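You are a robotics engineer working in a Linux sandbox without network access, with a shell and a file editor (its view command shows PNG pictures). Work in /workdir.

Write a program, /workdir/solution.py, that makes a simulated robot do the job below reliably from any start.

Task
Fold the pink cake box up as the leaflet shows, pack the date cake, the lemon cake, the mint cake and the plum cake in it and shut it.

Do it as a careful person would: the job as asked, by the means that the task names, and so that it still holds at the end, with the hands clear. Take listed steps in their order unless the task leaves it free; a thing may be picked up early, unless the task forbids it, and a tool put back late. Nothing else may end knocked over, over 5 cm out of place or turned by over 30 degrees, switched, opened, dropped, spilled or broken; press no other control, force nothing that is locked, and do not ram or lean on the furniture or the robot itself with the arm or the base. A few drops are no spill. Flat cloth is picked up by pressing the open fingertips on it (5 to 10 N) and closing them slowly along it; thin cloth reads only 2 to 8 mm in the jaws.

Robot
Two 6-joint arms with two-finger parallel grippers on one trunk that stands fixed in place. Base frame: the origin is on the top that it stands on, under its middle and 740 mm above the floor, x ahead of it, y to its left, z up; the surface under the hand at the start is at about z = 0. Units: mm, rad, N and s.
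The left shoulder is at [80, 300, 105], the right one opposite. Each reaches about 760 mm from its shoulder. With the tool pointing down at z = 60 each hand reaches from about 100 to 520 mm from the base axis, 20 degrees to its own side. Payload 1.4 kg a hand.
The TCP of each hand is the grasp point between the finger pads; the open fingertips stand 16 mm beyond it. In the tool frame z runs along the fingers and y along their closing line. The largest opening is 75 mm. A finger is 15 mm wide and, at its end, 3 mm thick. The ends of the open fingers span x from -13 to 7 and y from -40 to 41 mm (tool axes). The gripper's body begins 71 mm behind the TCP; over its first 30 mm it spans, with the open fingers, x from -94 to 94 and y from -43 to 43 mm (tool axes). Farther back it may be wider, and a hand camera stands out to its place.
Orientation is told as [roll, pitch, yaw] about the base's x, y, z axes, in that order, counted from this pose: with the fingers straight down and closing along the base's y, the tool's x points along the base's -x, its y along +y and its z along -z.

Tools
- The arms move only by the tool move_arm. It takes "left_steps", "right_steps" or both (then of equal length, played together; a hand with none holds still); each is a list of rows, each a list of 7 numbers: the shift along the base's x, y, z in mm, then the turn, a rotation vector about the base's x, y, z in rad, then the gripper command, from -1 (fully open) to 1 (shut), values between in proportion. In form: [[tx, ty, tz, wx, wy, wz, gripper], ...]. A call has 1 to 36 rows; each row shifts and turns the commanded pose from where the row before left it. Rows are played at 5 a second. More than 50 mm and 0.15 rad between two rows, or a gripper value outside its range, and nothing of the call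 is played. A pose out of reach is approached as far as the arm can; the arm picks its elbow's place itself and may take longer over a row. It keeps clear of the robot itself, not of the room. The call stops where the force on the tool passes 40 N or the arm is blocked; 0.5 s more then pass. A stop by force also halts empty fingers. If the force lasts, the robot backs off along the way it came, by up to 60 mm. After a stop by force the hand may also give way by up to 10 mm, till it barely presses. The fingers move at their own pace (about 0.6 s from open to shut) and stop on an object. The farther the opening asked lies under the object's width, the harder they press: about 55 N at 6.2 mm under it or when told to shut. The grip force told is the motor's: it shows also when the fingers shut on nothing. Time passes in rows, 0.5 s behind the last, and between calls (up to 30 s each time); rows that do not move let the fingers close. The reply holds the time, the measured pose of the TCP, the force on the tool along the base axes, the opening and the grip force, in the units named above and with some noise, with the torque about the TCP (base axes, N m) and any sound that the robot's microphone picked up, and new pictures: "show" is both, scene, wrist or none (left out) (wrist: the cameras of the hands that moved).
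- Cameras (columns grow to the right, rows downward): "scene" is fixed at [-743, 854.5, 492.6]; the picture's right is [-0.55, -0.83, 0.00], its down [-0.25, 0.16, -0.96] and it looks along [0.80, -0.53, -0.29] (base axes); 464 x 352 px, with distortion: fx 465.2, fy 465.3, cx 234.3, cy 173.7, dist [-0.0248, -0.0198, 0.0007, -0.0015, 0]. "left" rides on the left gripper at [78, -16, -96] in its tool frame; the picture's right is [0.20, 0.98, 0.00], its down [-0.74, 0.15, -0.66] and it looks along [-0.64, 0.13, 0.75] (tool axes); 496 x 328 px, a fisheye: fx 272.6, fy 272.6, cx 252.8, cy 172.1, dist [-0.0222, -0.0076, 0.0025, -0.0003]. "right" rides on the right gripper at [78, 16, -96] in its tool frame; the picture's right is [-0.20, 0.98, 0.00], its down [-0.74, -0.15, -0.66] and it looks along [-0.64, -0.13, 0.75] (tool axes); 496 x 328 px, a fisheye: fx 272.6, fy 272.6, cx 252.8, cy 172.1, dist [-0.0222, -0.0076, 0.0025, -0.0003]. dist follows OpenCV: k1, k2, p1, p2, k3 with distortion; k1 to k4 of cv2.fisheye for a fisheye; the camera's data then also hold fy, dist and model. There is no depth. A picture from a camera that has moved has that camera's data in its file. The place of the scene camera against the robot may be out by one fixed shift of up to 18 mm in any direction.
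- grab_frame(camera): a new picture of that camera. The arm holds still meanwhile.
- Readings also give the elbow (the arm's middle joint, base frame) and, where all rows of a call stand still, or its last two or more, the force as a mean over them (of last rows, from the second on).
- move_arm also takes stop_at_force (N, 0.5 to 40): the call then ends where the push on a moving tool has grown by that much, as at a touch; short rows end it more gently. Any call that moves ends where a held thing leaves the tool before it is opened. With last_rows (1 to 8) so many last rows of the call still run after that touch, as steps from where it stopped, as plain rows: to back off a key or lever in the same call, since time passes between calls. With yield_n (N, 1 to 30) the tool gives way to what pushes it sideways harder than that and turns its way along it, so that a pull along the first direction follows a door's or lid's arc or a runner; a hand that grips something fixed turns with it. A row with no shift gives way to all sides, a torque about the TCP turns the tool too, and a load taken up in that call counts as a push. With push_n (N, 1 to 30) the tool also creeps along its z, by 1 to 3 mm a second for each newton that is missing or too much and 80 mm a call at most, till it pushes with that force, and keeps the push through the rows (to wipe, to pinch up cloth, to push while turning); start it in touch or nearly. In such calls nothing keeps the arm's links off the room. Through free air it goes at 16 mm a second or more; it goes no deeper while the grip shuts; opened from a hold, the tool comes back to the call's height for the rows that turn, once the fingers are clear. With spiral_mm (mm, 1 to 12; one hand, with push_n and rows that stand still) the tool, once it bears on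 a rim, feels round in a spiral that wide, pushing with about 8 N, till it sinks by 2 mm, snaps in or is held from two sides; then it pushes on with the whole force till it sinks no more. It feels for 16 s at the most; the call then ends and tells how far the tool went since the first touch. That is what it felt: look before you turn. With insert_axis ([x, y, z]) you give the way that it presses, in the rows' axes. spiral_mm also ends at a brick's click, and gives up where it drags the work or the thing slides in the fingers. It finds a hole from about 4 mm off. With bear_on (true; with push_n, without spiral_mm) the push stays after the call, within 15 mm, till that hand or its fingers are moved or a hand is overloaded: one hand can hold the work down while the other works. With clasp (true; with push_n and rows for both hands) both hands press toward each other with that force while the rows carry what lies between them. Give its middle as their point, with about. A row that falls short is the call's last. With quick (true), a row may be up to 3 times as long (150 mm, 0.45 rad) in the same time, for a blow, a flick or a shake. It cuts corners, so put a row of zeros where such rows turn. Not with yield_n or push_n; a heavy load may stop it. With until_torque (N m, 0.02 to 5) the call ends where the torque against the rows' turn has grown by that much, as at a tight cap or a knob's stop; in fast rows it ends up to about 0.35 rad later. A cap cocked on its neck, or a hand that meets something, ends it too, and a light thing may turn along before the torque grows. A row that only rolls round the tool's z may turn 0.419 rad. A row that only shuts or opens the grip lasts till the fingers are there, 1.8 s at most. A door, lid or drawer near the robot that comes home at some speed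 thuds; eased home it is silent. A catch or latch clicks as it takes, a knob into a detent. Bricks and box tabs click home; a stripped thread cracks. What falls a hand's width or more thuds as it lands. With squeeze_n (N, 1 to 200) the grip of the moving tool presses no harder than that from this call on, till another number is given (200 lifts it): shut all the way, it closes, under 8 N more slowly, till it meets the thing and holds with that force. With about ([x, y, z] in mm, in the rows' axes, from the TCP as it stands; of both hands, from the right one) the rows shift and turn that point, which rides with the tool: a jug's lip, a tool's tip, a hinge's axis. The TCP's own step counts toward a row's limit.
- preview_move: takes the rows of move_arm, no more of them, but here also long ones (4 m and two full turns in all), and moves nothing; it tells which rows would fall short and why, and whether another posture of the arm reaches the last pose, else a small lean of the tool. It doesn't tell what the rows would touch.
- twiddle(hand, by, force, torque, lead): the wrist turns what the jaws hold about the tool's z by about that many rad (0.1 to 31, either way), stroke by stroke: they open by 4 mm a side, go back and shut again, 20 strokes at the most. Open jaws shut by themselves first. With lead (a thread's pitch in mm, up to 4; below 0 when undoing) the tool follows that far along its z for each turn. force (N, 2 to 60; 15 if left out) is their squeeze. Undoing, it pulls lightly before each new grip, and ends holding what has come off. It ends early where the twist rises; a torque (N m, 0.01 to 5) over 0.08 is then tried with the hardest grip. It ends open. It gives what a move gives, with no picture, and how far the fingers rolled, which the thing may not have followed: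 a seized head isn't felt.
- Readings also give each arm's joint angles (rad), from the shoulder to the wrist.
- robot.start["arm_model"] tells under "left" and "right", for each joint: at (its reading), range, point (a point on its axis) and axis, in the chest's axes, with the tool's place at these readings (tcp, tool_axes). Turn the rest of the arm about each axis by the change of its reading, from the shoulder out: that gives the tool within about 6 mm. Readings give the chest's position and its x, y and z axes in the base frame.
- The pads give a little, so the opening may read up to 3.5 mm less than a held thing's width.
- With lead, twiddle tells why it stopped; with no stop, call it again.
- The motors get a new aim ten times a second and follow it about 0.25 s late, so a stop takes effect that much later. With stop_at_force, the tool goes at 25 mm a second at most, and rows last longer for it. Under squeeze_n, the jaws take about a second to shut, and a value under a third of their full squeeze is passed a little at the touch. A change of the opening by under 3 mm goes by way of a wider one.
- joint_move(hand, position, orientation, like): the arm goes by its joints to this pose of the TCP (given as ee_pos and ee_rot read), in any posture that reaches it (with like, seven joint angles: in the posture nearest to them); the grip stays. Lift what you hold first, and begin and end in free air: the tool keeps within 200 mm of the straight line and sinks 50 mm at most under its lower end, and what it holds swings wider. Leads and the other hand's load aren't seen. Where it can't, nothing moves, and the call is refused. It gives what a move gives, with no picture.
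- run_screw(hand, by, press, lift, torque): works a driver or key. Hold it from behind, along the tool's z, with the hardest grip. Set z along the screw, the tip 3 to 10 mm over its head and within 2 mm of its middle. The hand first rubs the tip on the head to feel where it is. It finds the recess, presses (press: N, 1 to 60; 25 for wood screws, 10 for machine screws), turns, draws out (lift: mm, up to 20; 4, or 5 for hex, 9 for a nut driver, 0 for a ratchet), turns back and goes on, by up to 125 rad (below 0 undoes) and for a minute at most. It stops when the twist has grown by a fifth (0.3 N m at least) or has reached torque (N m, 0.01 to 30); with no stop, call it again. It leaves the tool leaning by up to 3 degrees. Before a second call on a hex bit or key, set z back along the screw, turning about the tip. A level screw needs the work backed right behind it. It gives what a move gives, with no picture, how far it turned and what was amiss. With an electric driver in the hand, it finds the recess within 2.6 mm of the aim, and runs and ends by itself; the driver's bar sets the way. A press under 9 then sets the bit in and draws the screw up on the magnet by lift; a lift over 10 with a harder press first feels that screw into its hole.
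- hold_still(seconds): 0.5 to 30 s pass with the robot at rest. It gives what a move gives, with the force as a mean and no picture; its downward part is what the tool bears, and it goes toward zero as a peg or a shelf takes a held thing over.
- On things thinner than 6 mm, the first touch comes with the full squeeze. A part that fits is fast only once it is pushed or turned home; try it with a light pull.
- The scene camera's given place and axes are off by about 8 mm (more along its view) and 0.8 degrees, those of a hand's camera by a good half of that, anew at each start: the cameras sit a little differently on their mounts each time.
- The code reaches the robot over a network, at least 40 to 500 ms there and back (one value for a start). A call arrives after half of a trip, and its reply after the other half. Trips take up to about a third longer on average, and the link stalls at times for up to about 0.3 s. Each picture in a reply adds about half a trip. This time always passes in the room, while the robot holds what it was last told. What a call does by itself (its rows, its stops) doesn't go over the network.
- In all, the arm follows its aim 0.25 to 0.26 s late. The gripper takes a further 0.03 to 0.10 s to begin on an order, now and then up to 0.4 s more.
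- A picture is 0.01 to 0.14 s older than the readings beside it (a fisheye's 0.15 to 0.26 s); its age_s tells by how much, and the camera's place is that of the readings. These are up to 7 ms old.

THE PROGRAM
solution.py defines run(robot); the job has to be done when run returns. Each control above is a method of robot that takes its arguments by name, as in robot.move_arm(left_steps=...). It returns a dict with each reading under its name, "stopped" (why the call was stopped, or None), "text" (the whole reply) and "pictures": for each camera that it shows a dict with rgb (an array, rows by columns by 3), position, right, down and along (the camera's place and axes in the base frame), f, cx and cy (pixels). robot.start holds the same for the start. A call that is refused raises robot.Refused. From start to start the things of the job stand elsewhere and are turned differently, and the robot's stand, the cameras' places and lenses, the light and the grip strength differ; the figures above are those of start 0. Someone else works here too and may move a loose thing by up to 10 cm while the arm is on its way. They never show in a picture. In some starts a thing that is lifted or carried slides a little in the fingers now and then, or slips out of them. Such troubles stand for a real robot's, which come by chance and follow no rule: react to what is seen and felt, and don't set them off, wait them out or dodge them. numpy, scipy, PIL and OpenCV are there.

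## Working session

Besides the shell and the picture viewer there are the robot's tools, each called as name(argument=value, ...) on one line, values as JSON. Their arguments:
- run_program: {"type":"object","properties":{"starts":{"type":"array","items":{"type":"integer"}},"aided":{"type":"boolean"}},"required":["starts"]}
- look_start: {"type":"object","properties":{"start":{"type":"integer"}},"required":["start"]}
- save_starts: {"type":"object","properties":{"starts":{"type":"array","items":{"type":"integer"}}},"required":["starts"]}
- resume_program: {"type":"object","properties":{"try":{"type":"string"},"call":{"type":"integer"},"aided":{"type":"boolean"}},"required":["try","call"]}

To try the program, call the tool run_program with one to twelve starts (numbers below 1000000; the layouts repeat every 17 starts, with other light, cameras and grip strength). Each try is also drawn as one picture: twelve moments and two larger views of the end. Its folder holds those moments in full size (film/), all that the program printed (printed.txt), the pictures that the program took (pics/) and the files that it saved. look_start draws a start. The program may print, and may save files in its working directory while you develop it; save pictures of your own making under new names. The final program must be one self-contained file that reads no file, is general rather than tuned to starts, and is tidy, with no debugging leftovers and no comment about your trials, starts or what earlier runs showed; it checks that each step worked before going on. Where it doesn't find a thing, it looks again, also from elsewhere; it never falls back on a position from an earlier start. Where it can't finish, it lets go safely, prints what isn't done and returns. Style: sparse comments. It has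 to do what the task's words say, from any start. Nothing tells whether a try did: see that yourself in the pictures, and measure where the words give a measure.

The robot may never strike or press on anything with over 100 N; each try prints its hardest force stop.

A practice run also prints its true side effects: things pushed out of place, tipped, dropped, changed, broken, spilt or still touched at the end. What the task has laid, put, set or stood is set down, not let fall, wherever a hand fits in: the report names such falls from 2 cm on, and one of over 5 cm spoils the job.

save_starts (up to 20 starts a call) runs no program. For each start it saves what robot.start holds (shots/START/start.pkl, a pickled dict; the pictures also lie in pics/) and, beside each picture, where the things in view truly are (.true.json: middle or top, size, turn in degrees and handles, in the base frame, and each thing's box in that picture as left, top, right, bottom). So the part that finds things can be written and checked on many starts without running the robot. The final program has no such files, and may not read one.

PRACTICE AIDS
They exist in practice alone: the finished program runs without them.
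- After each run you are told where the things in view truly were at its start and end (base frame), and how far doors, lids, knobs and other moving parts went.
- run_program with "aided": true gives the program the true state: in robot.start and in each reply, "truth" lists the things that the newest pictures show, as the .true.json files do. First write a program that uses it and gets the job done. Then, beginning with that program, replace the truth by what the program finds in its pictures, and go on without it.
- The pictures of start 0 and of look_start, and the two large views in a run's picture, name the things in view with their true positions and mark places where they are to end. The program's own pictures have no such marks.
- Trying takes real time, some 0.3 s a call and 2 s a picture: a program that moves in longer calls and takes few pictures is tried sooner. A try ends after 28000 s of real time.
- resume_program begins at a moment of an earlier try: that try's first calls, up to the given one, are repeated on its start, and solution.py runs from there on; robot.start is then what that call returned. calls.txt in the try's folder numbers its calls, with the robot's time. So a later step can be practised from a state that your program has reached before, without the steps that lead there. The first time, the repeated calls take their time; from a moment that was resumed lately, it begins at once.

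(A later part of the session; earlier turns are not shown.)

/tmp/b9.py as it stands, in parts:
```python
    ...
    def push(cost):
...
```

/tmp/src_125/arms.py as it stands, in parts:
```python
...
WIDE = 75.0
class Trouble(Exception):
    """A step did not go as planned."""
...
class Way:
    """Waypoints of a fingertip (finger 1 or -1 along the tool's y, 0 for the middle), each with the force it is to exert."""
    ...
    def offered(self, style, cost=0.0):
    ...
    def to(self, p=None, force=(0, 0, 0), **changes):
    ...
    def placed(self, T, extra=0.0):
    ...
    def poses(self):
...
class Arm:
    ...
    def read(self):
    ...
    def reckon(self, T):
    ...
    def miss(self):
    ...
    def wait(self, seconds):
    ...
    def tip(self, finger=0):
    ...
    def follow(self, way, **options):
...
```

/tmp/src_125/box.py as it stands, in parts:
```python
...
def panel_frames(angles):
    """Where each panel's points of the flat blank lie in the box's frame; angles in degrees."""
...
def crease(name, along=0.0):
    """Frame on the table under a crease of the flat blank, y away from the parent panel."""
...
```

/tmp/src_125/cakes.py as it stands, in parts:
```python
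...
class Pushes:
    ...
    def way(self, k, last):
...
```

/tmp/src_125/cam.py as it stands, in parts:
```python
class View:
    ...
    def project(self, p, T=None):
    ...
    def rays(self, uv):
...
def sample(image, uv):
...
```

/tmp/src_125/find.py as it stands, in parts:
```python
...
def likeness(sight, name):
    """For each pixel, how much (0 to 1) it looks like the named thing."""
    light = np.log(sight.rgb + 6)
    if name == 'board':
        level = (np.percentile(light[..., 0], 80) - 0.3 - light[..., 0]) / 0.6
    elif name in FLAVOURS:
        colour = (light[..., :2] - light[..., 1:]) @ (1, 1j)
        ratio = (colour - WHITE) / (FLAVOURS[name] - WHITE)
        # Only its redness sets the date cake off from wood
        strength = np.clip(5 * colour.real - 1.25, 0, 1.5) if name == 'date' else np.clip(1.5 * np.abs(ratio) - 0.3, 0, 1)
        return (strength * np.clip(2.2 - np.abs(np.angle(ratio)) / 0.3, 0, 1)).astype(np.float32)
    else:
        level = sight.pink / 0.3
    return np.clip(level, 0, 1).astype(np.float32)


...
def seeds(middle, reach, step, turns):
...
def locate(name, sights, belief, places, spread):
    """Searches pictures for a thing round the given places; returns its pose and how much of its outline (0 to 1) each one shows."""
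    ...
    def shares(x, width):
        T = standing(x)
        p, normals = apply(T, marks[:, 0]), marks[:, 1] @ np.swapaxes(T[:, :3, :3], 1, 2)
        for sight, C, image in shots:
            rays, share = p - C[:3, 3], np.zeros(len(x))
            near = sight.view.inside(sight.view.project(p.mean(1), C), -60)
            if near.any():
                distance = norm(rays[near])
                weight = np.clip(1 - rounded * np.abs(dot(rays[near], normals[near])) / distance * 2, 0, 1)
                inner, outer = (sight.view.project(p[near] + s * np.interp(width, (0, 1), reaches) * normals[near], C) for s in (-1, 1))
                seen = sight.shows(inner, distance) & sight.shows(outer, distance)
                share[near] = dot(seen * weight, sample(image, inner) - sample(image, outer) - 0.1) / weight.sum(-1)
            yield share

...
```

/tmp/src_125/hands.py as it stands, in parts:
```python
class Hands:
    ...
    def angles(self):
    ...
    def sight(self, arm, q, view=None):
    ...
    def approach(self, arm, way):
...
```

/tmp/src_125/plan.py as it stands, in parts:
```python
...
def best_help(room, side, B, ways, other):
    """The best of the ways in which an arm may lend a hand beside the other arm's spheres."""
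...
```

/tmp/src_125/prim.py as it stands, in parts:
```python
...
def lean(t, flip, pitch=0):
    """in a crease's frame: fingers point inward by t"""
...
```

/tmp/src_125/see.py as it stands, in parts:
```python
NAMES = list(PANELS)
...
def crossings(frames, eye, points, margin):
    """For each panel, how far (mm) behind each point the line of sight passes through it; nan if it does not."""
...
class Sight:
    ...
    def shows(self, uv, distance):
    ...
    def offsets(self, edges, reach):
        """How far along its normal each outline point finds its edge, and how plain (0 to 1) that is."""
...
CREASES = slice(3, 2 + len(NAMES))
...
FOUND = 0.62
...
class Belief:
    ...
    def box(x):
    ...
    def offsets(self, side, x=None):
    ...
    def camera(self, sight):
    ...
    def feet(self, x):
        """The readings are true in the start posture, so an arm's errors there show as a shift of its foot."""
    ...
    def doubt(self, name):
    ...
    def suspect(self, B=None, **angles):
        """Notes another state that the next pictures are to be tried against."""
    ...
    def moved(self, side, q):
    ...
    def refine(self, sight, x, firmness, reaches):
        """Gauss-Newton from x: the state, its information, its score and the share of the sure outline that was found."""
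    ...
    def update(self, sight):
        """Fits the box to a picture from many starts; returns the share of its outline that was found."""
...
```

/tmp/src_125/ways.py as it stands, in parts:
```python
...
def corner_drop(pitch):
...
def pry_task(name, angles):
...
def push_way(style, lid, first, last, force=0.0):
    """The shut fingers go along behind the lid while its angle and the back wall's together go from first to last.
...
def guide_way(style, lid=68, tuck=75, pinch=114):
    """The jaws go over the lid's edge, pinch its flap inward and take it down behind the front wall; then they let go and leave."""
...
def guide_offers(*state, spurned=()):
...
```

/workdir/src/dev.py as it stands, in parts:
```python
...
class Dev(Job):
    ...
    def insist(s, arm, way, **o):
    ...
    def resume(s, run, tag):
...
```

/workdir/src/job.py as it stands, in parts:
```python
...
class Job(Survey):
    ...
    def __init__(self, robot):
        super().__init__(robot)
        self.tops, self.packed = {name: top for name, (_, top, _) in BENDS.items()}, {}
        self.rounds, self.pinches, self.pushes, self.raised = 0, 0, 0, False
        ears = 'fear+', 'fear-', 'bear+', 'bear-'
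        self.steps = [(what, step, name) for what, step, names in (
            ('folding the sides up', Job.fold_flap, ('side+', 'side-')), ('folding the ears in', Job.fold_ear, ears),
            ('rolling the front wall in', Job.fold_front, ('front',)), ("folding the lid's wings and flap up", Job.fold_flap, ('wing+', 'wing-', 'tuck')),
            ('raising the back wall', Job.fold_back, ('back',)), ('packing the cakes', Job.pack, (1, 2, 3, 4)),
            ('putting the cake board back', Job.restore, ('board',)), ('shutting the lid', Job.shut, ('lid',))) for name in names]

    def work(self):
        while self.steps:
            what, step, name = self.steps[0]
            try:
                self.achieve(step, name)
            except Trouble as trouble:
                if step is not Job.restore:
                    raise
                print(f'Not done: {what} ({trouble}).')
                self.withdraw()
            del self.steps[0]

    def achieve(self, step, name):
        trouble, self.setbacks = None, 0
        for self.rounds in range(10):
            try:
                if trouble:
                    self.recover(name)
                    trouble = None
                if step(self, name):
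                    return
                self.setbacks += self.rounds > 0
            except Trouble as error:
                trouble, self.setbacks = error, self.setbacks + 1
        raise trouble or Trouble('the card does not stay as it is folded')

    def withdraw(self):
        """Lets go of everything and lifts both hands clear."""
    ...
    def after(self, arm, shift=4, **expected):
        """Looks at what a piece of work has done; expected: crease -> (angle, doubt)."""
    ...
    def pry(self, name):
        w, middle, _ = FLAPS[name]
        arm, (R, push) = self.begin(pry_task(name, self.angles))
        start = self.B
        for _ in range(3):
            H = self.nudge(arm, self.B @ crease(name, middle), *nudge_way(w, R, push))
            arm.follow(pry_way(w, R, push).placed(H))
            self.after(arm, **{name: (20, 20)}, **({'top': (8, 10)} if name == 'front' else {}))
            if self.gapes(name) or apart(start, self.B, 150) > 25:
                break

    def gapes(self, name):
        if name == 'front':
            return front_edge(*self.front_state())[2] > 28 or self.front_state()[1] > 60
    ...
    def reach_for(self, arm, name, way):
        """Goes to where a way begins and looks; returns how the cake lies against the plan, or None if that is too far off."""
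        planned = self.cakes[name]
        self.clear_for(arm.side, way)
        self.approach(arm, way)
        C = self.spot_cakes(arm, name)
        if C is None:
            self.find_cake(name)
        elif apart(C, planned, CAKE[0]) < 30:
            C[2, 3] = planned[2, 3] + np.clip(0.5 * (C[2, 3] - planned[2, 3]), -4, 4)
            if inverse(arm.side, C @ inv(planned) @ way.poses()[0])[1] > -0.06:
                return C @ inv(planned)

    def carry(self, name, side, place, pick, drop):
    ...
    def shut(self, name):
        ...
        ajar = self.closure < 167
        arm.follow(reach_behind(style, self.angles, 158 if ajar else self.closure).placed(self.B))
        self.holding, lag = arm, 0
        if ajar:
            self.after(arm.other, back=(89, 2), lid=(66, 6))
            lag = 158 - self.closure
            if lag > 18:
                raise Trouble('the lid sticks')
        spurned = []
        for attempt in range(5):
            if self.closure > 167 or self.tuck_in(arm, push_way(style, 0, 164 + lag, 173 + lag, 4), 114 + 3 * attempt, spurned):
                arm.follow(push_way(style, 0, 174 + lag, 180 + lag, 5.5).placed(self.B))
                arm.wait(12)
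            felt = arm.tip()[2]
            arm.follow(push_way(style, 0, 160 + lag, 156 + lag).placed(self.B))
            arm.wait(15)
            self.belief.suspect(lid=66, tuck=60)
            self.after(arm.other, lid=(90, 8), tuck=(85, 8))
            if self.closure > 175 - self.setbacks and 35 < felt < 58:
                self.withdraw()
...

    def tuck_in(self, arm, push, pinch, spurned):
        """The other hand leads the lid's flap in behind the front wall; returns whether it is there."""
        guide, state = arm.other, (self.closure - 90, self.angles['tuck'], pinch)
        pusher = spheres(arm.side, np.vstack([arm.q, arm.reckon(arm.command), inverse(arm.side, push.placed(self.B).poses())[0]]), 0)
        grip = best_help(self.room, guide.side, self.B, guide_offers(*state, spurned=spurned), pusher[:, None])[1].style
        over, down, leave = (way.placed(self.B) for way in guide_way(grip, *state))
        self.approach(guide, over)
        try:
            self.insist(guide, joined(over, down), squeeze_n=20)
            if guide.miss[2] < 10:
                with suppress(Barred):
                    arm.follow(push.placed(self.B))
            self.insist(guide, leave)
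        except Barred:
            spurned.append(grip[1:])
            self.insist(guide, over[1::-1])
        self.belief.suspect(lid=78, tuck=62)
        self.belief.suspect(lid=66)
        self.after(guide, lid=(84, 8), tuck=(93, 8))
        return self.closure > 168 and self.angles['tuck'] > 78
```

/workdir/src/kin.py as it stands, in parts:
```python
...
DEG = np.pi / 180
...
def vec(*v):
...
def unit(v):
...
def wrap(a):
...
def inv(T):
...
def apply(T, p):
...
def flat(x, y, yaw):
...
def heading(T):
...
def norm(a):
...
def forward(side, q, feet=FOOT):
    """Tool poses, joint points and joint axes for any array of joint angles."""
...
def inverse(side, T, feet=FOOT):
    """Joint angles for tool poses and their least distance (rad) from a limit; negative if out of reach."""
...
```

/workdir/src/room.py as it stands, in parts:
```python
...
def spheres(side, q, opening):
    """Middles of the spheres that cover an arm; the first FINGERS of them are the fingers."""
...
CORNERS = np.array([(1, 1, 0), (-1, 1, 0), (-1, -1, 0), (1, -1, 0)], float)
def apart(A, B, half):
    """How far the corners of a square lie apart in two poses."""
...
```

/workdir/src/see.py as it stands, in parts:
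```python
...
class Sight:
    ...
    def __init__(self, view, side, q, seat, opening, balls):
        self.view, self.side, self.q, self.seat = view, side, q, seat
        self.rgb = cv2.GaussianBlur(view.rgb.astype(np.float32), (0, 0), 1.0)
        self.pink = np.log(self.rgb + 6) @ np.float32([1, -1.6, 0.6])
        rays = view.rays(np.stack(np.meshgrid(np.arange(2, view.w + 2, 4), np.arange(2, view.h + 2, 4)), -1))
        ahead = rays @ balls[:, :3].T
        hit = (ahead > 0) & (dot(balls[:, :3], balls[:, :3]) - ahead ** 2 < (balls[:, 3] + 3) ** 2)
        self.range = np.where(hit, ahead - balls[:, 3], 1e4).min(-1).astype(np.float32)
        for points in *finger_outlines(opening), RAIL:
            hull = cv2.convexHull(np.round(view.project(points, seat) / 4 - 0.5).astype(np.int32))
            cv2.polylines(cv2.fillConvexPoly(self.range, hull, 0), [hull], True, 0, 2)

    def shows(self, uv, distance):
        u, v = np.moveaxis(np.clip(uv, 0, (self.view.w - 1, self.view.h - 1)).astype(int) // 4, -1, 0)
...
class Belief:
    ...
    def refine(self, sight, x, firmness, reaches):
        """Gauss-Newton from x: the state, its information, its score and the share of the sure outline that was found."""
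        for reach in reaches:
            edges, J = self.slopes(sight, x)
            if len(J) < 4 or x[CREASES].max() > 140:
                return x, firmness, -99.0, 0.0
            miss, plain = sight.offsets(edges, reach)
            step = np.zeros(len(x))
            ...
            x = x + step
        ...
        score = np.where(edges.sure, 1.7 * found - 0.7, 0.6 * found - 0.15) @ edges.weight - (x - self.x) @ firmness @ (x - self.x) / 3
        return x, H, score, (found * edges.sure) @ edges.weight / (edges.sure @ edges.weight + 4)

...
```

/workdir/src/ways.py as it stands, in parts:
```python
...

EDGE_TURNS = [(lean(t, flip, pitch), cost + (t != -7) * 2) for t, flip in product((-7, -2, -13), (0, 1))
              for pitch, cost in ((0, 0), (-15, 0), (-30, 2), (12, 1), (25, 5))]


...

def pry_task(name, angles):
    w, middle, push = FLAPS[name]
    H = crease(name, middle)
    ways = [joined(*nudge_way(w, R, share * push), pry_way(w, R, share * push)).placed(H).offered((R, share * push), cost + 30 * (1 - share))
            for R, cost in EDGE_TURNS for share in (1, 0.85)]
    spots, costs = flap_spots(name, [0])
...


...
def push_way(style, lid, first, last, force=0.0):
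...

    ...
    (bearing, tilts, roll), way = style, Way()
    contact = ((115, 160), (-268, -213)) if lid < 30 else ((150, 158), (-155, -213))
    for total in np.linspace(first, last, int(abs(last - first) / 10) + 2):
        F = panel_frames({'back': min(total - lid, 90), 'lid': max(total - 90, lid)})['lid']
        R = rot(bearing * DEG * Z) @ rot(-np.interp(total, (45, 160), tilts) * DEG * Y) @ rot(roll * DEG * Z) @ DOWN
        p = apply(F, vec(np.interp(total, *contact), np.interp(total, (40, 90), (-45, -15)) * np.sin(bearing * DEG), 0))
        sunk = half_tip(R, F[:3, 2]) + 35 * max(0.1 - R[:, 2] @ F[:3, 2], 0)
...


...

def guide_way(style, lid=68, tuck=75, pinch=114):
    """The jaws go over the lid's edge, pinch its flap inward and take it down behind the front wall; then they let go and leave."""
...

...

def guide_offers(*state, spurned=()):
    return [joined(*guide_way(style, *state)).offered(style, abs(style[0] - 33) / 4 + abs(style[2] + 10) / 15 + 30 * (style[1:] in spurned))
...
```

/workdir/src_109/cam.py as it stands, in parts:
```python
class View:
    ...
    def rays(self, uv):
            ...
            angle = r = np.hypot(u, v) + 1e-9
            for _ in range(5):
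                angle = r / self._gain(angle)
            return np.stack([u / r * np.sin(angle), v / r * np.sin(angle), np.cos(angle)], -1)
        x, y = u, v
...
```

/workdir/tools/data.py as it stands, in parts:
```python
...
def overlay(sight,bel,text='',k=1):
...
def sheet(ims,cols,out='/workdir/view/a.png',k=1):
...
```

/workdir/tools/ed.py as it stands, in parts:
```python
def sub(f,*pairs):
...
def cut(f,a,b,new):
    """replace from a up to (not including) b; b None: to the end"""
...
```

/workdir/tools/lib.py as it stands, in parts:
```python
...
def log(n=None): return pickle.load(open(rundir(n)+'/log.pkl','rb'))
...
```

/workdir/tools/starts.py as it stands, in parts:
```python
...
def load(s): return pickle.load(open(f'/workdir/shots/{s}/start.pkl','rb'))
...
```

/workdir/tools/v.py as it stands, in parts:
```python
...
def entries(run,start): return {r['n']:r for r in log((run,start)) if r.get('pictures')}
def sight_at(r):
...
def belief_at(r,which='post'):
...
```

View /workdir/view/a.png

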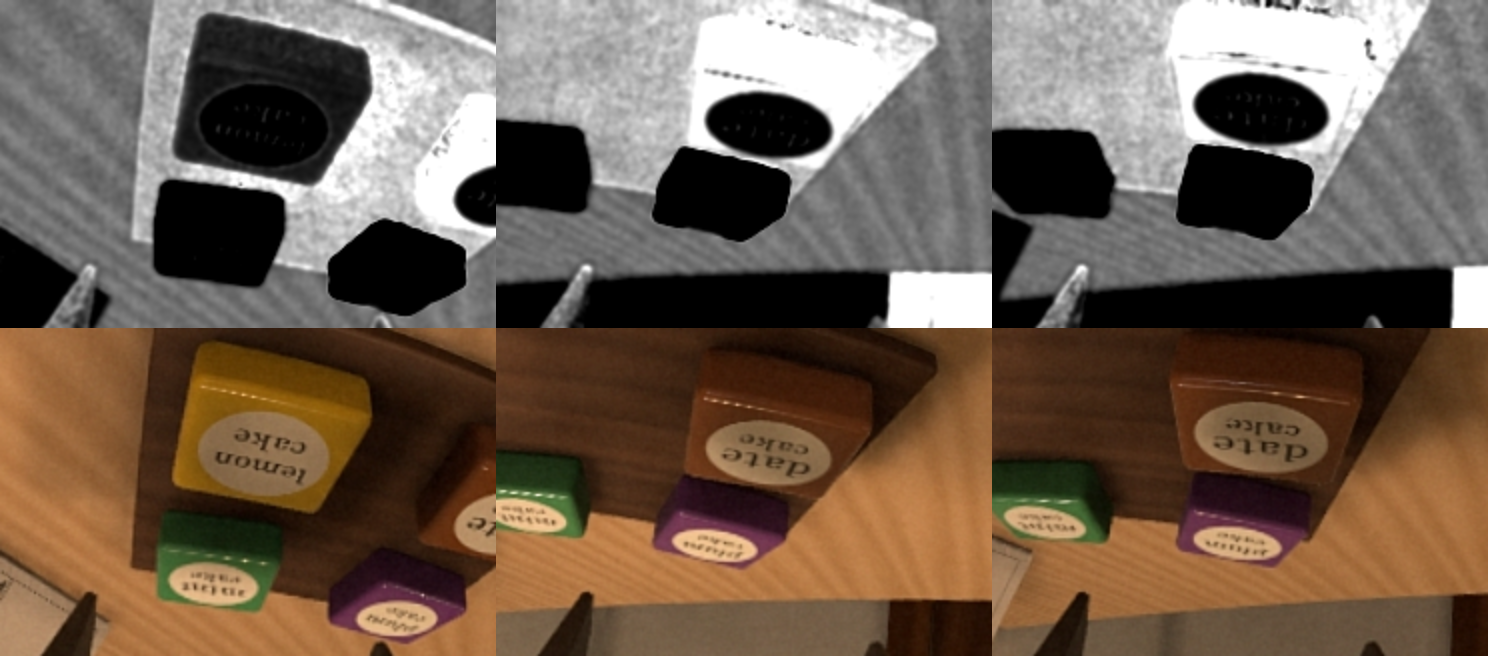

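```bash
cd /workdir; cat > /tmp/e3.py <<'E'
import sys; sys.argv=sys.argv[:1]
exec(open('/workdir/tools/v.py').read())
import re
out=[]
for d in sorted(glob.glob('runs/12[2467]_start*')):
    run,st=map(int,re.findall(r'\d+',d)); txt=open(d+'/printed.txt').read()
    ns=sorted({int(n) for n in re.findall(r'#(\d+) cake date',txt)})
    if not ns or not os.path.exists(d+'/log.pkl'): continue
    E=entries(run,st); k=0
    for n in ns:
        r=E.get(n)
        if not r or 'keep' not in r or 'post' not in r['keep']: continue
        T={t['name']:t for t in r['truth']}
        if 'date cake' not in T or T['date cake'].get('tilt',0)>3: continue
        b=belief_at(r); s=sight_at(r); C=b.camera(s); p=vec(*T['date cake']['centre'])
        if norm(p-C[:3,3])>300 or not s.shows(s.view.project(p+26*CORNERS,C),200).all(): continue
        out.append(((run,st,n),dict(keep={a:r['keep'][a] for a in ('view','side','q','seat','range','post')}),{a:t for a,t in T.items() if a.endswith(' cake') or a=='cake board'})); k+=1
        if k>=5: break
pickle.dump(out,open('/tmp/dates.pkl','wb')); print(len(out))
E
time python3 /tmp/e3.py
cat > /tmp/e4.py <<'E'
import sys; args=sys.argv[1:]; sys.argv=sys.argv[:1]
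exec(open('/workdir/tools/v.py').read())
data=pickle.load(open('/tmp/dates.pkl','rb')); src=open('/workdir/src/find.py').read()
V={'old':[], 'a':[('1.25, 0, 1.5)','1.25, 0, 3)'),('sample(image, inner) - sample(image, outer) - 0.1','np.clip(sample(image, inner) - sample(image, outer), -1, 1) - 0.1')],
 'b':[('5 * colour.real - 1.25, 0, 1.5)','7 * colour.real - 1.75, 0, 4)'),('sample(image, inner) - sample(image, outer) - 0.1','np.clip(sample(image, inner) - sample(image, outer), -1, 1) - 0.1')]}
for v in args:
    t=src
    for a,b in V[v]: assert a in t; t=t.replace(a,b)
    exec(t); R=[]
    for key,r,T in data:
        b=belief_at(r); s=sight_at(r); t=T['date cake']; p=vec(*t['centre'])-11*Z
        C,(sh,)=locate('date',[s],b,seeds(p+(4,-3,0),30,10,(0,45)),(6,6,3,.3))
        P=seeds(p,130,10,(0,45)); P=P[norm(P[:,:2]-p[:2])>45]
        F,(fs,)=locate('date',[s],b,P,(6,6,3,.3)) if len(R)%2==0 else (C,(0,))
        R.append((norm(C[:2,3]-p[:2]),abs(wrap(4*(heading(C)-t['yaw']*DEG))/4/DEG),sh,fs*(norm(F[:2,3]-p[:2])>25)))
    R=np.array(R); print(v,'pos',np.percentile(R[:,0],(50,90,100)),'yaw',np.percentile(R[:,1],(50,80,90,97,100)),'share',np.percentile(R[:,2],(0,5,50)),'false',np.percentile(R[::2,3],(50,90,97,100)))
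    print([(data[i][0],round(R[i,1])) for i in np.argsort(-R[:,1])[:8]])
E
(python3 /tmp/e4.py old a > /tmp/o1 &  python3 /tmp/e4.py b; wait; cat /tmp/o1)
```

```text
156
b pos [ 3.2   7.23 24.41] yaw [1.21 2.52 3.45 4.72 6.27] share [0.39 0.53 0.73] false [0.17 0.25 0.29 0.51]
[((124, 50, 407), 6), ((122, 32, 81), 6), ((122, 32, 79), 6), ((127, 84, 391), 5), ((127, 66, 455), 5), ((124, 50, 383), 5), ((122, 14, 380), 5), ((126, 33, 37), 4)]
old pos [ 2.65  6.43 27.87] yaw [ 1.05  2.    2.59  5.03 25.37] share [0.28 0.42 0.76] false [0.17 0.29 0.35 0.57]
[((127, 36, 461), 25), ((127, 36, 474), 22), ((127, 36, 459), 8), ((126, 49, 70), 8), ((126, 32, 49), 5), ((124, 50, 407), 5), ((127, 55, 624), 4), ((126, 33, 37), 4)]
a pos [ 2.82  6.66 26.81] yaw [ 0.94  2.    2.9   4.7  20.43] share [0.28 0.41 0.65] false [0.14 0.23 0.27 0.48]
[((127, 55, 585), 20), ((124, 50, 407), 5), ((127, 36, 459), 5), ((122, 32, 79), 5), ((124, 26, 477), 5), ((126, 33, 37), 5), ((127, 36, 449), 4), ((127, 55, 624), 3)]
real	0m10.225s
user	0m3.250s
sys	0m1.909s
```

```bash
cd /workdir; cat > /tmp/e5.py <<'E'
exec(open('/workdir/tools/lib.py').read())
import re
for d in sorted(glob.glob('runs/12[247]_start*')):
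    run,st=map(int,re.findall(r'\d+',d)); txt=open(d+'/printed.txt').read()
    M=re.findall(r'#(\d+) ins \S+ (back .*)',txt)[::2][:4]
    if not M: continue
    L={r['n']:r for r in log((run,st))}
    for n,t in M:
        r=L[int(n)-1]; side='left' if 'left_steps' in r['kw'] else 'right'
        print(run,st,n,t,'g',r[side+'_grip_force'],L[int(n)][side+'_grip_force'],'asked %.1f'%((1-r['kw'][side+'_steps'][-1][6])*37.5),r[side+'_opening'])
E
python3 /tmp/e5.py
```

```text
Traceback (most recent call last):
  File "/tmp/e5.py", line 10, in <module>
    print(run,st,n,t,'g',r[side+'_grip_force'],L[int(n)][side+'_grip_force'],'asked %.1f'%((1-r['kw'][side+'_steps'][-1][6])*37.5),r[side+'_opening'])
                                               ~~~~~~~~~^^^^^^^^^^^^^^^^^^^^
KeyError: 'right_grip_force'
```

```bash
cd /workdir; sed -i "s/,L\[int(n)\]\[side+'_grip_force'\]//" /tmp/e5.py; python3 /tmp/e5.py
```

```text
122 0 469 back 87 lid 84 tuck 92 miss [ 4. -3.  0.] F [ 1. -1. -2.] o47 g 0.1 asked 46.9 46.7
122 10 491 back 86 lid 84 tuck 95 miss [3. 2. 1.] F [ 4. -1. -1.] o45 g 0.8 asked 46.9 45.4
122 14 452 back 90? lid 85 tuck 102 miss [-2.  1.  1.] F [ 3. -1. -3.] o36 g 0.0 asked 36.0 35.6
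122 2 458 back 90? lid 85 tuck 96 miss [4. 2. 4.] F [ 3. -2. -2.] o36 g 0.2 asked 36.0 35.7
122 20 417 back 91? lid 85 tuck 98 miss [-0. -2.  3.] F [-1.  2. -5.] o36 g 0.1 asked 36.0 36.0
122 5 435 back 90? lid 86 tuck 94 miss [3. 1. 2.] F [-1. -0. -3.] o43 g 0.1 asked 43.8 43.4
124 18 462 back 91? lid 83 tuck 94 miss [ 1. -1.  4.] F [ 1. -1. -5.] o38 g 0.0 asked 38.7 38.2
124 23 525 back 87 lid 84 tuck 96 miss [ 1. -3.  3.] F [-1. -0. -7.] o36 g 0.0 asked 36.0 36.3
124 26 500 back 91? lid 85 tuck 92 miss [ 3. -0.  5.] F [ 2. -1. -3.] o44 g 0.0 asked 43.8 43.6
124 28 488 back 87 lid 84 tuck 92 miss [2. 5. 4.] F [ 3. -1. -2.] o46 g 0.0 asked 46.9 45.8
124 29 446 back 87 lid 84 tuck 93 miss [4. 1. 4.] F [ 4. -0. -2.] o46 g 0.2 asked 46.6 46.1
124 30 434 back 86 lid 80 tuck 91 miss [ 3.  1. 15.] F [-3.  2. -9.] o36 g 1.9 asked 36.0 35.7
124 30 442 back 86 lid 83 tuck 91 miss [4. 0. 8.] F [-1.  0. -4.] o38 g 0.3 asked 37.4 37.5
127 34 630 back 87 lid 85 tuck 92 miss [6. 6. 3.] F [ 3.  0. -1.] o44 g 0.2 asked 43.8 43.8
127 37 435 back 91? lid 83 tuck 92 miss [-1. -0.  6.] F [-2.  3. -6.] o38 g 0.1 asked 33.9 38.1
127 39 487 back 91? lid 85 tuck 99 miss [3. 3. 2.] F [ 2. -2. -2.] o35 g 0.1 asked 36.0 35.1
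127 41 430 back 86 lid 80 tuck 90 miss [ 5. -3. 19.] F [ 2. -2. -4.] o43 g 1.8 asked 43.8 43.3
127 42 430 back 87 lid 84 tuck 92 miss [7. 2. 5.] F [ 2. -2. -4.] o46 g 0.1 asked 46.5 46.4
127 45 462 back 90? lid 86 tuck 103 miss [ 2.  5. -1.] F [ 4. -2. -4.] o46 g 0.0 asked 46.6 46.3
127 48 399 back 86 lid 84 tuck 92 miss [ 4. -1.  6.] F [ 2. -1. -3.] o32 g 0.1 asked 31.5 31.7
127 55 646 back 87 lid 85 tuck 92 miss [ 5. -1.  4.] F [ 2. -0. -2.] o36 g 0.0 asked 36.0 35.9
127 66 555 back 86 lid 79 tuck 88 miss [ 4. -1. 16.] F [ 3. -4. -5.] o44 g 2.5 asked 43.8 43.7
127 66 566 back 85? lid 79 tuck 76 miss [ 1.  2. -9.] F [ 5. -2. -0.] o45 g 0.1 asked 45.3 45.1
127 66 582 back 86? lid 80 tuck 79 miss [ 5. -4. 16.] F [ 1. -1. -4.] o36 g 2.6 asked 35.9 35.8
127 66 593 back 85? lid 83 tuck 66 miss [10.  3.  5.] F [ 3. -1. -1.] o35 g 0.4 asked 34.7 35.0
127 84 541 back 87 lid 84 tuck 93 miss [ 1. -1.  3.] F [ 3. -1. -2.] o46 g 0.0 asked 46.4 46.1
```

```bash
cd /workdir; cp -r src /tmp/src_127; cat > /tmp/p1.py <<'E'
exec(open('/workdir/tools/ed.py').read())
sub('find','5 * colour.real - 1.25, 0, 1.5)','7 * colour.real - 1.75, 0, 4)','sample(image, inner) - sample(image, outer) - 0.1','np.clip(sample(image, inner) - sample(image, outer), -1, 1) - 0.1')
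sub('ways','''EDGE_TURNS = [(lean(t, flip, pitch), cost + (t != -7) * 2) for t, flip in product((-7, -2, -13), (0, 1))
              for pitch, cost in ((0, 0), (-15, 0), (-30, 2), (12, 1), (25, 5))]
''','''def edge_turns(w):
    """How the fingers may stand at a panel's edge, and their costs; a wide panel tends to slip off their leading corner."""
    for t, flip, (pitch, cost) in product((-7, -2, -13), (0, 1), ((0, 0), (-15, 0), (-30, 2), (12, 2), (25, 5))):
        yield lean(t, flip, pitch), cost + 2 * (t != -7) + (pitch > 0) * (14 if w > 60 else 3 * (t == -2))
''','def pry_task(name, angles):','def pry_task(name, angles, spurned):','''.offered((R, share * push), cost + 30 * (1 - share))
            for R, cost in EDGE_TURNS for share in (1, 0.85)]''','''
            .offered((R, share * push), cost + 30 * (1 - share) + 9 * sum(R[:, 0] @ other[:, 0] > 0.99 for other in spurned))
            for R, cost in edge_turns(w) for share in (1, 0.85)]''',
'''    contact = ((115, 160), (-268, -213)) if lid < 30 else ((150, 158), (-155, -213))
''','',
'''        p = apply(F, vec(np.interp(total, *contact), np''','''        contact = np.interp(total, (115, 160), (-268, -213)) if lid < 30 else -178
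        p = apply(F, vec(contact, np''')
cut('ways','def guide_way(','def guide_offers(','''def guide_way(style, lid=68, tuck=75, pinch=118):
    """The jaws go over the lid's edge; they pinch its flap inward and take it down behind the front wall; they let go and leave."""
    def across(way, lid, tuck, shift=(0, 0, 0), slack=0, **changes):
        F = panel_frames({'back': 90, 'lid': lid, 'tuck': tuck})
        upper, lower = apply(F['lid'], (inward - 297) * X), apply(F['tuck'], -325 * X)
        line = unit(upper - lower)
        R = crease('front')[:3, :3] @ lean(np.arcsin(line[2]) / DEG, flip, pitch)
        p = lower + corner_drop(pitch) * np.cross(Y, line) - 15 * R[1, 2] * Y - 7 * X + shift
        way.to(p, R=R, opening=min(norm(upper - lower) + slack, WIDE), **changes)

    inward, flip, pitch = style
    over, down, leave = (Way(finger=1 - 2 * flip) for _ in range(3))
    across(over, 70, 75, 85 * X, 4)
    across(over, lid, tuck, (52, 0, 28), 4)
    across(over, lid, tuck, (12, 0, 9), 4, speed=15)
    across(over, lid + 1.5, tuck, force=-1.5 * Z, speed=4)
    for angle in (tuck + pinch) / 2, pinch, pinch, pinch:
        across(down, lid + 2, angle, force=-1.5 * Z, speed=4)
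    across(down, 81, pinch - 4, force=-2 * Z, speed=6)
    for _ in range(2):
        across(leave, 81, 110, 3 * Z, 12)
    across(leave, 81, 110, (23, 0, 42), 12, speed=10)
    across(leave, 70, 75, 85 * X, 4, speed=25)
    return over, down, leave


''')
sub('job','''        self.rounds, self.pinches, self.pushes, self.raised = 0, 0, 0, False''','''        self.rounds, self.pinches, self.pushes, self.raised, self.spurned = 0, 0, 0, False, []''',
'''        trouble, self.setbacks = None, 0
''','''        trouble, self.setbacks, self.spurned = None, 0, []
''','pry_task(name, self.angles))','pry_task(name, self.angles, self.spurned))','''            if self.gapes(name) or apart(start, self.B, 150) > 25:
                break
''','''            if self.gapes(name) or apart(start, self.B, 150) > 25:
                return
        if self.angles[name] < 10:
            self.spurned.append(R)
''','''            if inverse(arm.side, C @ inv(planned) @ way.poses()[0])[1] > -0.06:
                return C @ inv(planned)
''','''            for skew in 0, 7 * DEG, 14 * DEG:
                shift = C @ flat(0, 0, np.clip(wrap(heading(planned) - heading(C)), -skew, skew)) @ inv(planned)
                if inverse(arm.side, shift @ way.poses()[0])[1] > -0.06:
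                    return shift
''','''        spurned = []
        for attempt in range(5):
            if self.closure > 167 or self.tuck_in(arm, push_way(style, 0, 164 + lag, 173 + lag, 4), 114 + 3 * attempt, spurned):
''','''        for _ in range(5):
            if not ajar or self.tuck_in(arm, push_way(style, 0, 164 + lag, 173 + lag, 4)):
''','''                self.withdraw()
                return True
        raise Trouble('the flap''','''                self.withdraw()
                return True
            ajar = self.closure < 167 or felt > 58
        raise Trouble('the flap''')
cut('job','    def tuck_in(',None,'''    def tuck_in(self, arm, push):
        """The other hand leads the lid's flap in behind the front wall; returns whether it is there."""
        guide, state, sunk = arm.other, (self.closure - 90, self.angles['tuck']), False
        pusher = spheres(arm.side, np.vstack([arm.q, arm.reckon(arm.command), inverse(arm.side, push.placed(self.B).poses())[0]]), 0)
        grip = best_help(self.room, guide.side, self.B, guide_offers(*state, spurned=self.spurned), pusher[:, None])[1].style
        over, _, leave = (way.placed(self.B) for way in guide_way(grip, *state))
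        self.approach(guide, over)
        try:
            self.insist(guide, over, squeeze_n=20)
            for pinch in 118, 130, 140:
                if not sunk:
                    self.insist(guide, guide_way(grip, *state, pinch)[1].placed(self.B))
                    sunk = guide.miss[2] < 10
            if sunk:
                with suppress(Barred):
                    arm.follow(push.placed(self.B))
            self.insist(guide, leave)
        except Barred:
            self.spurned.append(grip[1:])
            self.insist(guide, over[1::-1])
        if sunk:
            self.belief.suspect(lid=78, tuck=62)
            self.belief.suspect(lid=66)
            self.after(guide, lid=(84, 8), tuck=(93, 8))
        return sunk and self.closure > 168 and self.angles['tuck'] > 78
''')
E
python3 /tmp/p1.py; sed -n '/    def shut/,/    def tuck_in/p' src/job.py; cat src/t3.py tools/b.sh
```

```text
    def shut(self, name):
        """One hand brings the lid over and keeps it from springing back until it stays shut by itself."""
        plan = self.arrange(shut_task(self.angles))
        arm, style = self.arms[plan.side], plan.way.style
        self.clear_for(arm.side, plan.way.placed(self.B))
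        waiting = plan.hold.placed(self.B)
        self.clear_for(arm.other.side, waiting)
        self.approach(arm.other, waiting)
        if not self.arrive(arm, plan.way):
            return
        ajar = self.closure < 167
        arm.follow(reach_behind(style, self.angles, 158 if ajar else self.closure).placed(self.B))
        self.holding, lag = arm, 0
        if ajar:
            self.after(arm.other, back=(89, 2), lid=(66, 6))
            lag = 158 - self.closure
            if lag > 18:
                raise Trouble('the lid sticks')
        for _ in range(5):
            if not ajar or self.tuck_in(arm, push_way(style, 0, 164 + lag, 173 + lag, 4)):
                arm.follow(push_way(style, 0, 174 + lag, 180 + lag, 5.5).placed(self.B))
                arm.wait(12)
            felt = arm.tip()[2]
            arm.follow(push_way(style, 0, 160 + lag, 156 + lag).placed(self.B))
            arm.wait(15)
            self.belief.suspect(lid=66, tuck=60)
            self.after(arm.other, lid=(90, 8), tuck=(85, 8))
            if self.closure > 175 - self.setbacks and 35 < felt < 58:
                self.withdraw()
                return True
            ajar = self.closure < 167 or felt > 58
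        raise Trouble('the flap does not stay in')

    def tuck_in(self, arm, push):

def main(d):
    d.survey()
    for k in (1, 2)[:1 + (d.room.board[1, 3] > 180)]:
        d.achieve(Job.pack, k)
    d.find_board(d.room.board)
    arm = d.L
    def true():
        d.spy.quiet = True; d.peek(arm); t = d.spy.things['cake board']; return vec(*t['centre'][:2], 0), t['yaw']
    home = true()[0]
    for N, mu, roll, opening in (8, .5, 0, 0), (8, .5, 90, 0), (8, .5, 0, 30), (5, .6, 0, 0), (11, .5, 0, 0), (8, .25, 0, 0):
        c, yaw = true(); Bd = flat(*c[:2], yaw * DEG)
        out = unit((c - FOOT['left']) * (1, 1, 0))
        p = c - out * (85 - 22) / np.abs(out @ Bd[:3, :3]).max() + 9 * Z
        r = norm((p - FOOT['left'])[:2])
        tilt = next(t for t in range(10, 60, 2) if inverse('left', pointing('left', p, t, 0, roll))[1] > 0.2)
        R = pointing('left', p, tilt, 0, roll)[:3, :3]; H = pose(p, frame(Z, -out))
        print('drag', N, mu, roll, opening, 'r %.0f tilt %d' % (r, tilt), c[:2], yaw)
        way = Way(R, opening).to(p + 50 * Z - 10 * out)
        try:
            d.approach(arm, way)
            arm.follow(way.to(p + 12 * Z).to(p, -2 * Z, speed=5).to(force=-N * Z).to(force=-N * Z)); d.rep(arm, H)
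            f = -N * Z - mu * N * out
            arm.follow(Way(R, opening).to(p - 5 * out, f, speed=3).to(p - 40 * out, f, speed=6).to(force=f)); d.rep(arm, H)
            c2, yaw2 = true(); print('   moved', (c2 - c)[:2], yaw2 - yaw)
            if norm(c2 - home) > 15:
                f = -N * Z + mu * N * out
                arm.follow(Way(R, opening).to(p - 35 * out, f, speed=3).to(p - 5 * out, f, speed=6).to(force=f)); d.rep(arm, H)
                c3, yaw3 = true(); print('   back', (c3 - c2)[:2], yaw3 - yaw2)
        except Trouble as e: print('TROUBLE', e)
        d.retreat(arm, opening)
    print('END')
#!/bin/bash
cd /workdir; cat $(for f in $(cat src/LIB) dev "$@"; do echo src/$f.py; done) > solution.py; python3 -m py_compile solution.py
```

```bash
cd /workdir; cat > /tmp/e6.py <<'E'
import sys; sys.argv=sys.argv[:1]
exec(open('/workdir/tools/v.py').read())
E=entries(127,41); ims=[]
for n in (435,445):
    r=E[n]; s=sight_at(r); b=belief_at(r,'prior'); b.moved(s.side,s.q); F=np.linalg.inv(b.P)
    print(n,{k:(round(v),round(b.doubt(k),1)) for k,v in b.box(b.x)[1].items() if k in('back','lid','tuck','wing+','wing-')})
    K=r['keep']['known']; x=b.x.copy()
    for k in ('back','lid','tuck'): x[2+NAMES.index(k)]=K[k]
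    for x0 in [b.x,*b.suspects,x]:
        f=b.refine(s,np.r_[x0,b.x[len(x0):]],F,(20,10,5,3)); a=b.box(f[0])[1]; print('  ',[round(a[k]) for k in('back','lid','tuck','wing+')],round(f[2],1),round(f[3],2))
    f=b.refine(s,x,F,(5,3,3)); a=b.box(f[0])[1]; print('  ',[round(a[k]) for k in('back','lid','tuck','wing+')],round(f[2],1),round(f[3],2))
    b.x=f[0]; ims.append(overlay(s,b,str(n)))
sheet(ims,2,k=1.5)
E
python3 /tmp/e6.py
```

```text
435 {'back': (91, np.float64(2.1)), 'lid': (84, np.float64(8.0)), 'tuck': (93, np.float64(8.0)), 'wing+': (94, np.float64(2.6)), 'wing-': (98, np.float64(2.9))}
   [90, 90, 93, 94] 65.3 0.72
   [92, 73, 65, 95] 43.9 0.62
   [90, 70, 92, 93] 66.5 0.71
   [90, 70, 92, 93] 66.2 0.7
   [90, 71, 84, 93] 63.9 0.69
   [90, 70, 84, 93] 66.1 0.71
445 {'back': (90, np.float64(2.2)), 'lid': (90, np.float64(8.0)), 'tuck': (85, np.float64(8.0)), 'wing+': (94, np.float64(3.9)), 'wing-': (98, np.float64(4.1))}
   [90, 93, 85, 94] 70.6 0.74
   [90, 69, 48, 92] 66.3 0.71
   [90, 93, 70, 94] 82.5 0.76
   [90, 69, 48, 92] 66.3 0.71
   [90, 68, 58, 92] 65.5 0.71
```

View /workdir/view/a.png

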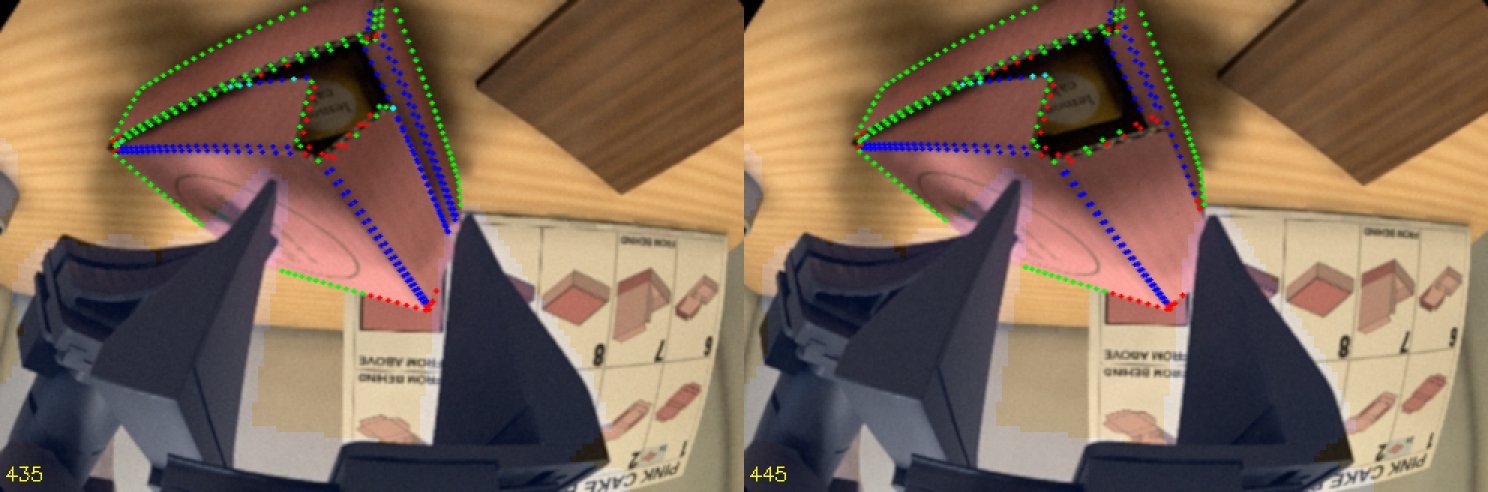

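```bash
cd /workdir; cat > /tmp/p2.py <<'E'
exec(open('/workdir/tools/ed.py').read())
sub('see','''            cv2.polylines(cv2.fillConvexPoly(self.range, hull, 0), [hull], True, 0, 2)
''','''            cv2.polylines(cv2.fillConvexPoly(self.range, hull, 0), [hull], True, 0, 2)
        self.blush = rays[2::4, 2::4][(cv2.blur(self.pink, (7, 7))[10::16, 10::16] > 0.15) & (self.range[2::4, 2::4] > 0)]
''','''        return x, H, score, (found''','''        C = forward(sight.side, sight.q + self.offsets(sight.side, x), self.feet(x))[0] @ sight.seat
        score -= 0.8 * np.isnan(crossings(edges.frames, C[:3, 3], apply(C, sight.blush), 1)).all(0).sum()
        return x, H, score, (found''','return x, firmness, -99.0, 0.0','return x, firmness, -999.0, 0.0')
cut('job','''        for _ in range(5):
            if not ajar or''','    def tuck_in(','''        for _ in range(5):
            if not ajar or self.tuck_in(arm, push_way(style, 0, 164 + lag, 173 + lag, 4)):
                arm.follow(push_way(style, 0, 174 + lag, 180 + lag, 5.5).placed(self.B))
                arm.wait(12)
            down = 35 < arm.tip()[2] < 58
            arm.follow(push_way(style, 0, 160 + lag, 156 + lag).placed(self.B))
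            arm.wait(15 if down else 1)
            for lid, tuck in (66, 60), (90, 85):
                self.belief.suspect(lid=lid, tuck=tuck)
            self.after(arm.other, lid=(90 if down else 68, 8), tuck=(85, 8) if down else (65, 12))
            if down and self.closure > 175 - self.setbacks:
                self.withdraw()
                self.belief.suspect(back=52, lid=52, tuck=70)
                self.after(arm.other, back=(88, 8), lid=(92, 9))
                return self.closure > 173 - self.setbacks
            ajar = self.closure < 167
        raise Trouble('the flap does not stay in')

''')
E
python3 /tmp/p2.py; cat > /tmp/e7.py <<'E'
import sys; args=[int(a) for a in sys.argv[1:]]; sys.argv=sys.argv[:1]
exec(open('/workdir/tools/v.py').read())
PARTS=eval(open('/workdir/src/dev.py').read().split('PARTS = ')[1].split('\n')[0])
run=args[0]
for st in args[1:]:
    E=entries(run,st); cnt=0; bad=[0,0]
    for n,r in E.items():
        k=r.get('keep',{})
        if 'post' not in k or n<35 or k['B'] is None or k['share']<0.3 or (st,n)>(41,510) and st==41 or st==66 and n>650: continue
        b=belief_at(r,'prior')
        if np.sqrt(np.diag(b.P))[CREASES].max()<5: continue
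        fresh={PARTS[t['name'][14:]]:t['now'] for t in r['truth'] if 'now' in t and t['name'][14:] in PARTS and PARTS[t['name'][14:]] not in ('top','inner')}
        def err(b):
            B,a=b.box(b.x); e={p:round(a[p]-v) for p,v in fresh.items() if abs(a[p]-v)>7+2*b.doubt(p)}
            if norm((B-k['B'])[:2,3])>9+2*np.sqrt(b.P[0,0]): e['B']=round(norm((B-k['B'])[:2,3]))
            return e
        old=err(belief_at(r)) if k['share']>=FOUND else None
        b=belief_at(r,'prior'); sh=b.update(sight_at(r)); new=err(b) if sh>=FOUND else None; cnt+=1
        bad[0]+=bool(old); bad[1]+=bool(new)
        if bool(old)!=bool(new) or (old is None)!=(new is None): print(st,n,'old %.2f'%k['share'],old,'new %.2f'%sh,new,flush=True)
    print('==',st,cnt,bad,flush=True)
E
python3 /tmp/e6.py; grep -n "pink" src/*.py | head; cat > src/t3.py <<'E'

def main(d):
    d.resume('127_start41', 419)
    d.steps = d.steps[-1:]
    d.work()
    print('END all done')
E
tools/b.sh t3; export OMP_NUM_THREADS=1 OPENBLAS_NUM_THREADS=1; nohup python3 /tmp/e7.py 127 41 34 36 37 39 42 > /tmp/o1 2>&1 & 
OMP_NUM_THREADS=1 OPENBLAS_NUM_THREADS=1 nohup python3 /tmp/e7.py 127 66 44 45 48 55 84 > /tmp/o2 2>&1 &
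```

```text
435 {'back': (91, np.float64(2.1)), 'lid': (84, np.float64(8.0)), 'tuck': (93, np.float64(8.0)), 'wing+': (94, np.float64(2.6)), 'wing-': (98, np.float64(2.9))}
   [90, 90, 93, 94] 44.5 0.72
   [92, 73, 65, 95] 31.9 0.62
   [90, 70, 92, 93] 56.1 0.71
   [90, 70, 92, 93] 55.8 0.7
   [90, 71, 84, 93] 54.3 0.69
   [90, 70, 84, 93] 54.9 0.71
445 {'back': (90, np.float64(2.2)), 'lid': (90, np.float64(8.0)), 'tuck': (85, np.float64(8.0)), 'wing+': (94, np.float64(3.9)), 'wing-': (98, np.float64(4.1))}
   [90, 93, 85, 94] 49.0 0.74
   [90, 69, 48, 92] 58.3 0.71
   [90, 93, 70, 94] 61.7 0.76
   [90, 69, 48, 92] 58.3 0.71
   [90, 68, 58, 92] 57.5 0.71
src/dev.py:29:            if t['name'] == 'pink cake box':
src/find.py:19:        level = sight.pink / 0.3
src/see.py:93:    """A hand camera's picture made ready for finding things: its pinkness, and how far it sees past the robot."""
src/see.py:98:        self.pink = np.log(self.rgb + 6) @ np.float32([1, -1.6, 0.6])
src/see.py:106:        self.blush = rays[2::4, 2::4][(cv2.blur(self.pink, (7, 7))[10::16, 10::16] > 0.15) & (self.range[2::4, 2::4] > 0)]
src/see.py:117:        level = sum(sample(self.pink, line + s * aside) for s in (-1, 0, 1)) / 3
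```

resume_program(try="127_start41", call=419, aided=true)

```text
start 41: the program ran to its end; ended at 1201 s after 25 calls; force stops 0; side effects: none; picture: runs/128_start41/film.png
truly, at the start (base frame, mm): pink cake box middle [223.0, 171.0, 2.0], turned 86.0 degrees; date cake middle [605.0, 178.0, 20.0], turned -116.0 degrees; pink cake box inside top [222.0, 171.0, 3.0], turned 86.0 degrees; lemon cake middle [560.0, 101.0, 20.0], turned -120.0 degrees; mint cake middle [637.0, 55.0, 20.0], turned -116.0 degrees; plum cake middle [683.0, 133.0, 20.0], turned -128.0 degrees; pink cake box right front ear middle [344.0, 268.0, 2.0], turned to -0.0 degrees (shut 90.0, open 0.0); pink cake box inner wall middle [388.0, 158.0, 2.0], turned to 0.0 degrees (shut 90.0, open 0.0); pink cake box wall top middle [361.0, 160.0, 2.0], turned to -0.0 degrees (shut 90.0, open 0.0); pink cake box front wall middle [334.0, 162.0, 2.0], turned to -0.0 degrees (shut 90.0, open 0.0); pink cake box right side middle [232.0, 276.0, 2.0], turned to 0.0 degrees (shut 90.0, open 0.0); pink cake box left front ear middle [327.0, 57.0, 2.0], turned to -0.0 degrees (shut 90.0, open 0.0); cake box leaflet middle [639.0, -145.0, 133.0], turned -179.0 degrees; pink cake box right back ear middle [122.0, 285.0, 2.0], turned to 0.0 degrees (shut 90.0, open 0.0); cake board middle [621.0, 117.0, 5.0], turned -120.0 degrees; pink cake box left side middle [215.0, 66.0, 2.0], turned to 0.0 degrees (shut 90.0, open 0.0)
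truly, at the end (base frame, mm): pink cake box middle [398.0, 37.0, 2.0], turned 111.0 degrees; pink cake box left back ear middle [340.0, -44.0, 26.0], turned to 89.8 degrees (shut 90.0, open 0.0); pink cake box back wall middle [317.0, 6.0, 26.0], turned to 89.5 degrees (shut 90.0, open 0.0); pink cake box right back ear middle [300.0, 59.0, 26.0], turned to 89.5 degrees (shut 90.0, open 0.0); pink cake box lid middle [393.0, 35.0, 51.0], turned to 89.5 degrees (shut 90.0, open 0.0); pink cake box left lid wing middle [423.0, -34.0, 32.0], turned to 95.5 degrees (shut 90.0, open 0.0); pink cake box right lid wing middle [369.0, 108.0, 32.0], turned to 93.1 degrees (shut 90.0, open 0.0); pink cake box right side middle [369.0, 114.0, 26.0], turned to 89.1 degrees (shut 90.0, open 0.0); pink cake box left side middle [427.0, -39.0, 26.0], turned to 89.0 degrees (shut 90.0, open 0.0); pink cake box wall top middle [476.0, 67.0, 50.0], turned to 75.4 degrees (shut 90.0, open 0.0); pink cake box lid flap middle [469.0, 64.0, 33.0], turned to 90.4 degrees (shut 90.0, open 0.0); pink cake box inner wall middle [472.0, 66.0, 28.0], turned to 103.4 degrees (shut 90.0, open 0.0); pink cake box front wall middle [479.0, 68.0, 26.0], turned to 89.6 degrees (shut 90.0, open 0.0); cake board middle [621.0, 117.0, 5.0], turned -120.0 degrees; cake box leaflet middle [639.0, -145.0, 133.0], turned -179.0 degrees
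truly, parts that move: pink cake box right front ear turns from 90 (shut) to 0 (open) degrees: -0 at the start, -25.2 to 125.5 on the way, 89.6 at the end; pink cake box inner wall turns from 90 (shut) to 0 (open) degrees: 0 at the start, -0.9 to 107 on the way, 103.4 at the end; pink cake box wall top turns from 90 (shut) to 0 (open) degrees: -0 at the start, -0.5 to 98.2 on the way, 75.4 at the end; pink cake box front wall turns from 90 (shut) to 0 (open) degrees: -0 at the start, -2.8 to 90.5 on the way, 89.6 at the end; pink cake box right side turns from 90 (shut) to 0 (open) degrees: 0 at the start, 0 to 145.2 on the way, 89.1 at the end; pink cake box left front ear turns from 90 (shut) to 0 (open) degrees: -0 at the start, -7.8 to 124.6 on the way, 89.6 at the end; pink cake box right back ear turns from 90 (shut) to 0 (open) degrees: 0 at the start, -25.2 to 162.4 on the way, 89.5 at the end; pink cake box left side turns from 90 (shut) to 0 (open) degrees: 0 at the start, 0 to 138.3 on the way, 89 at the end
```

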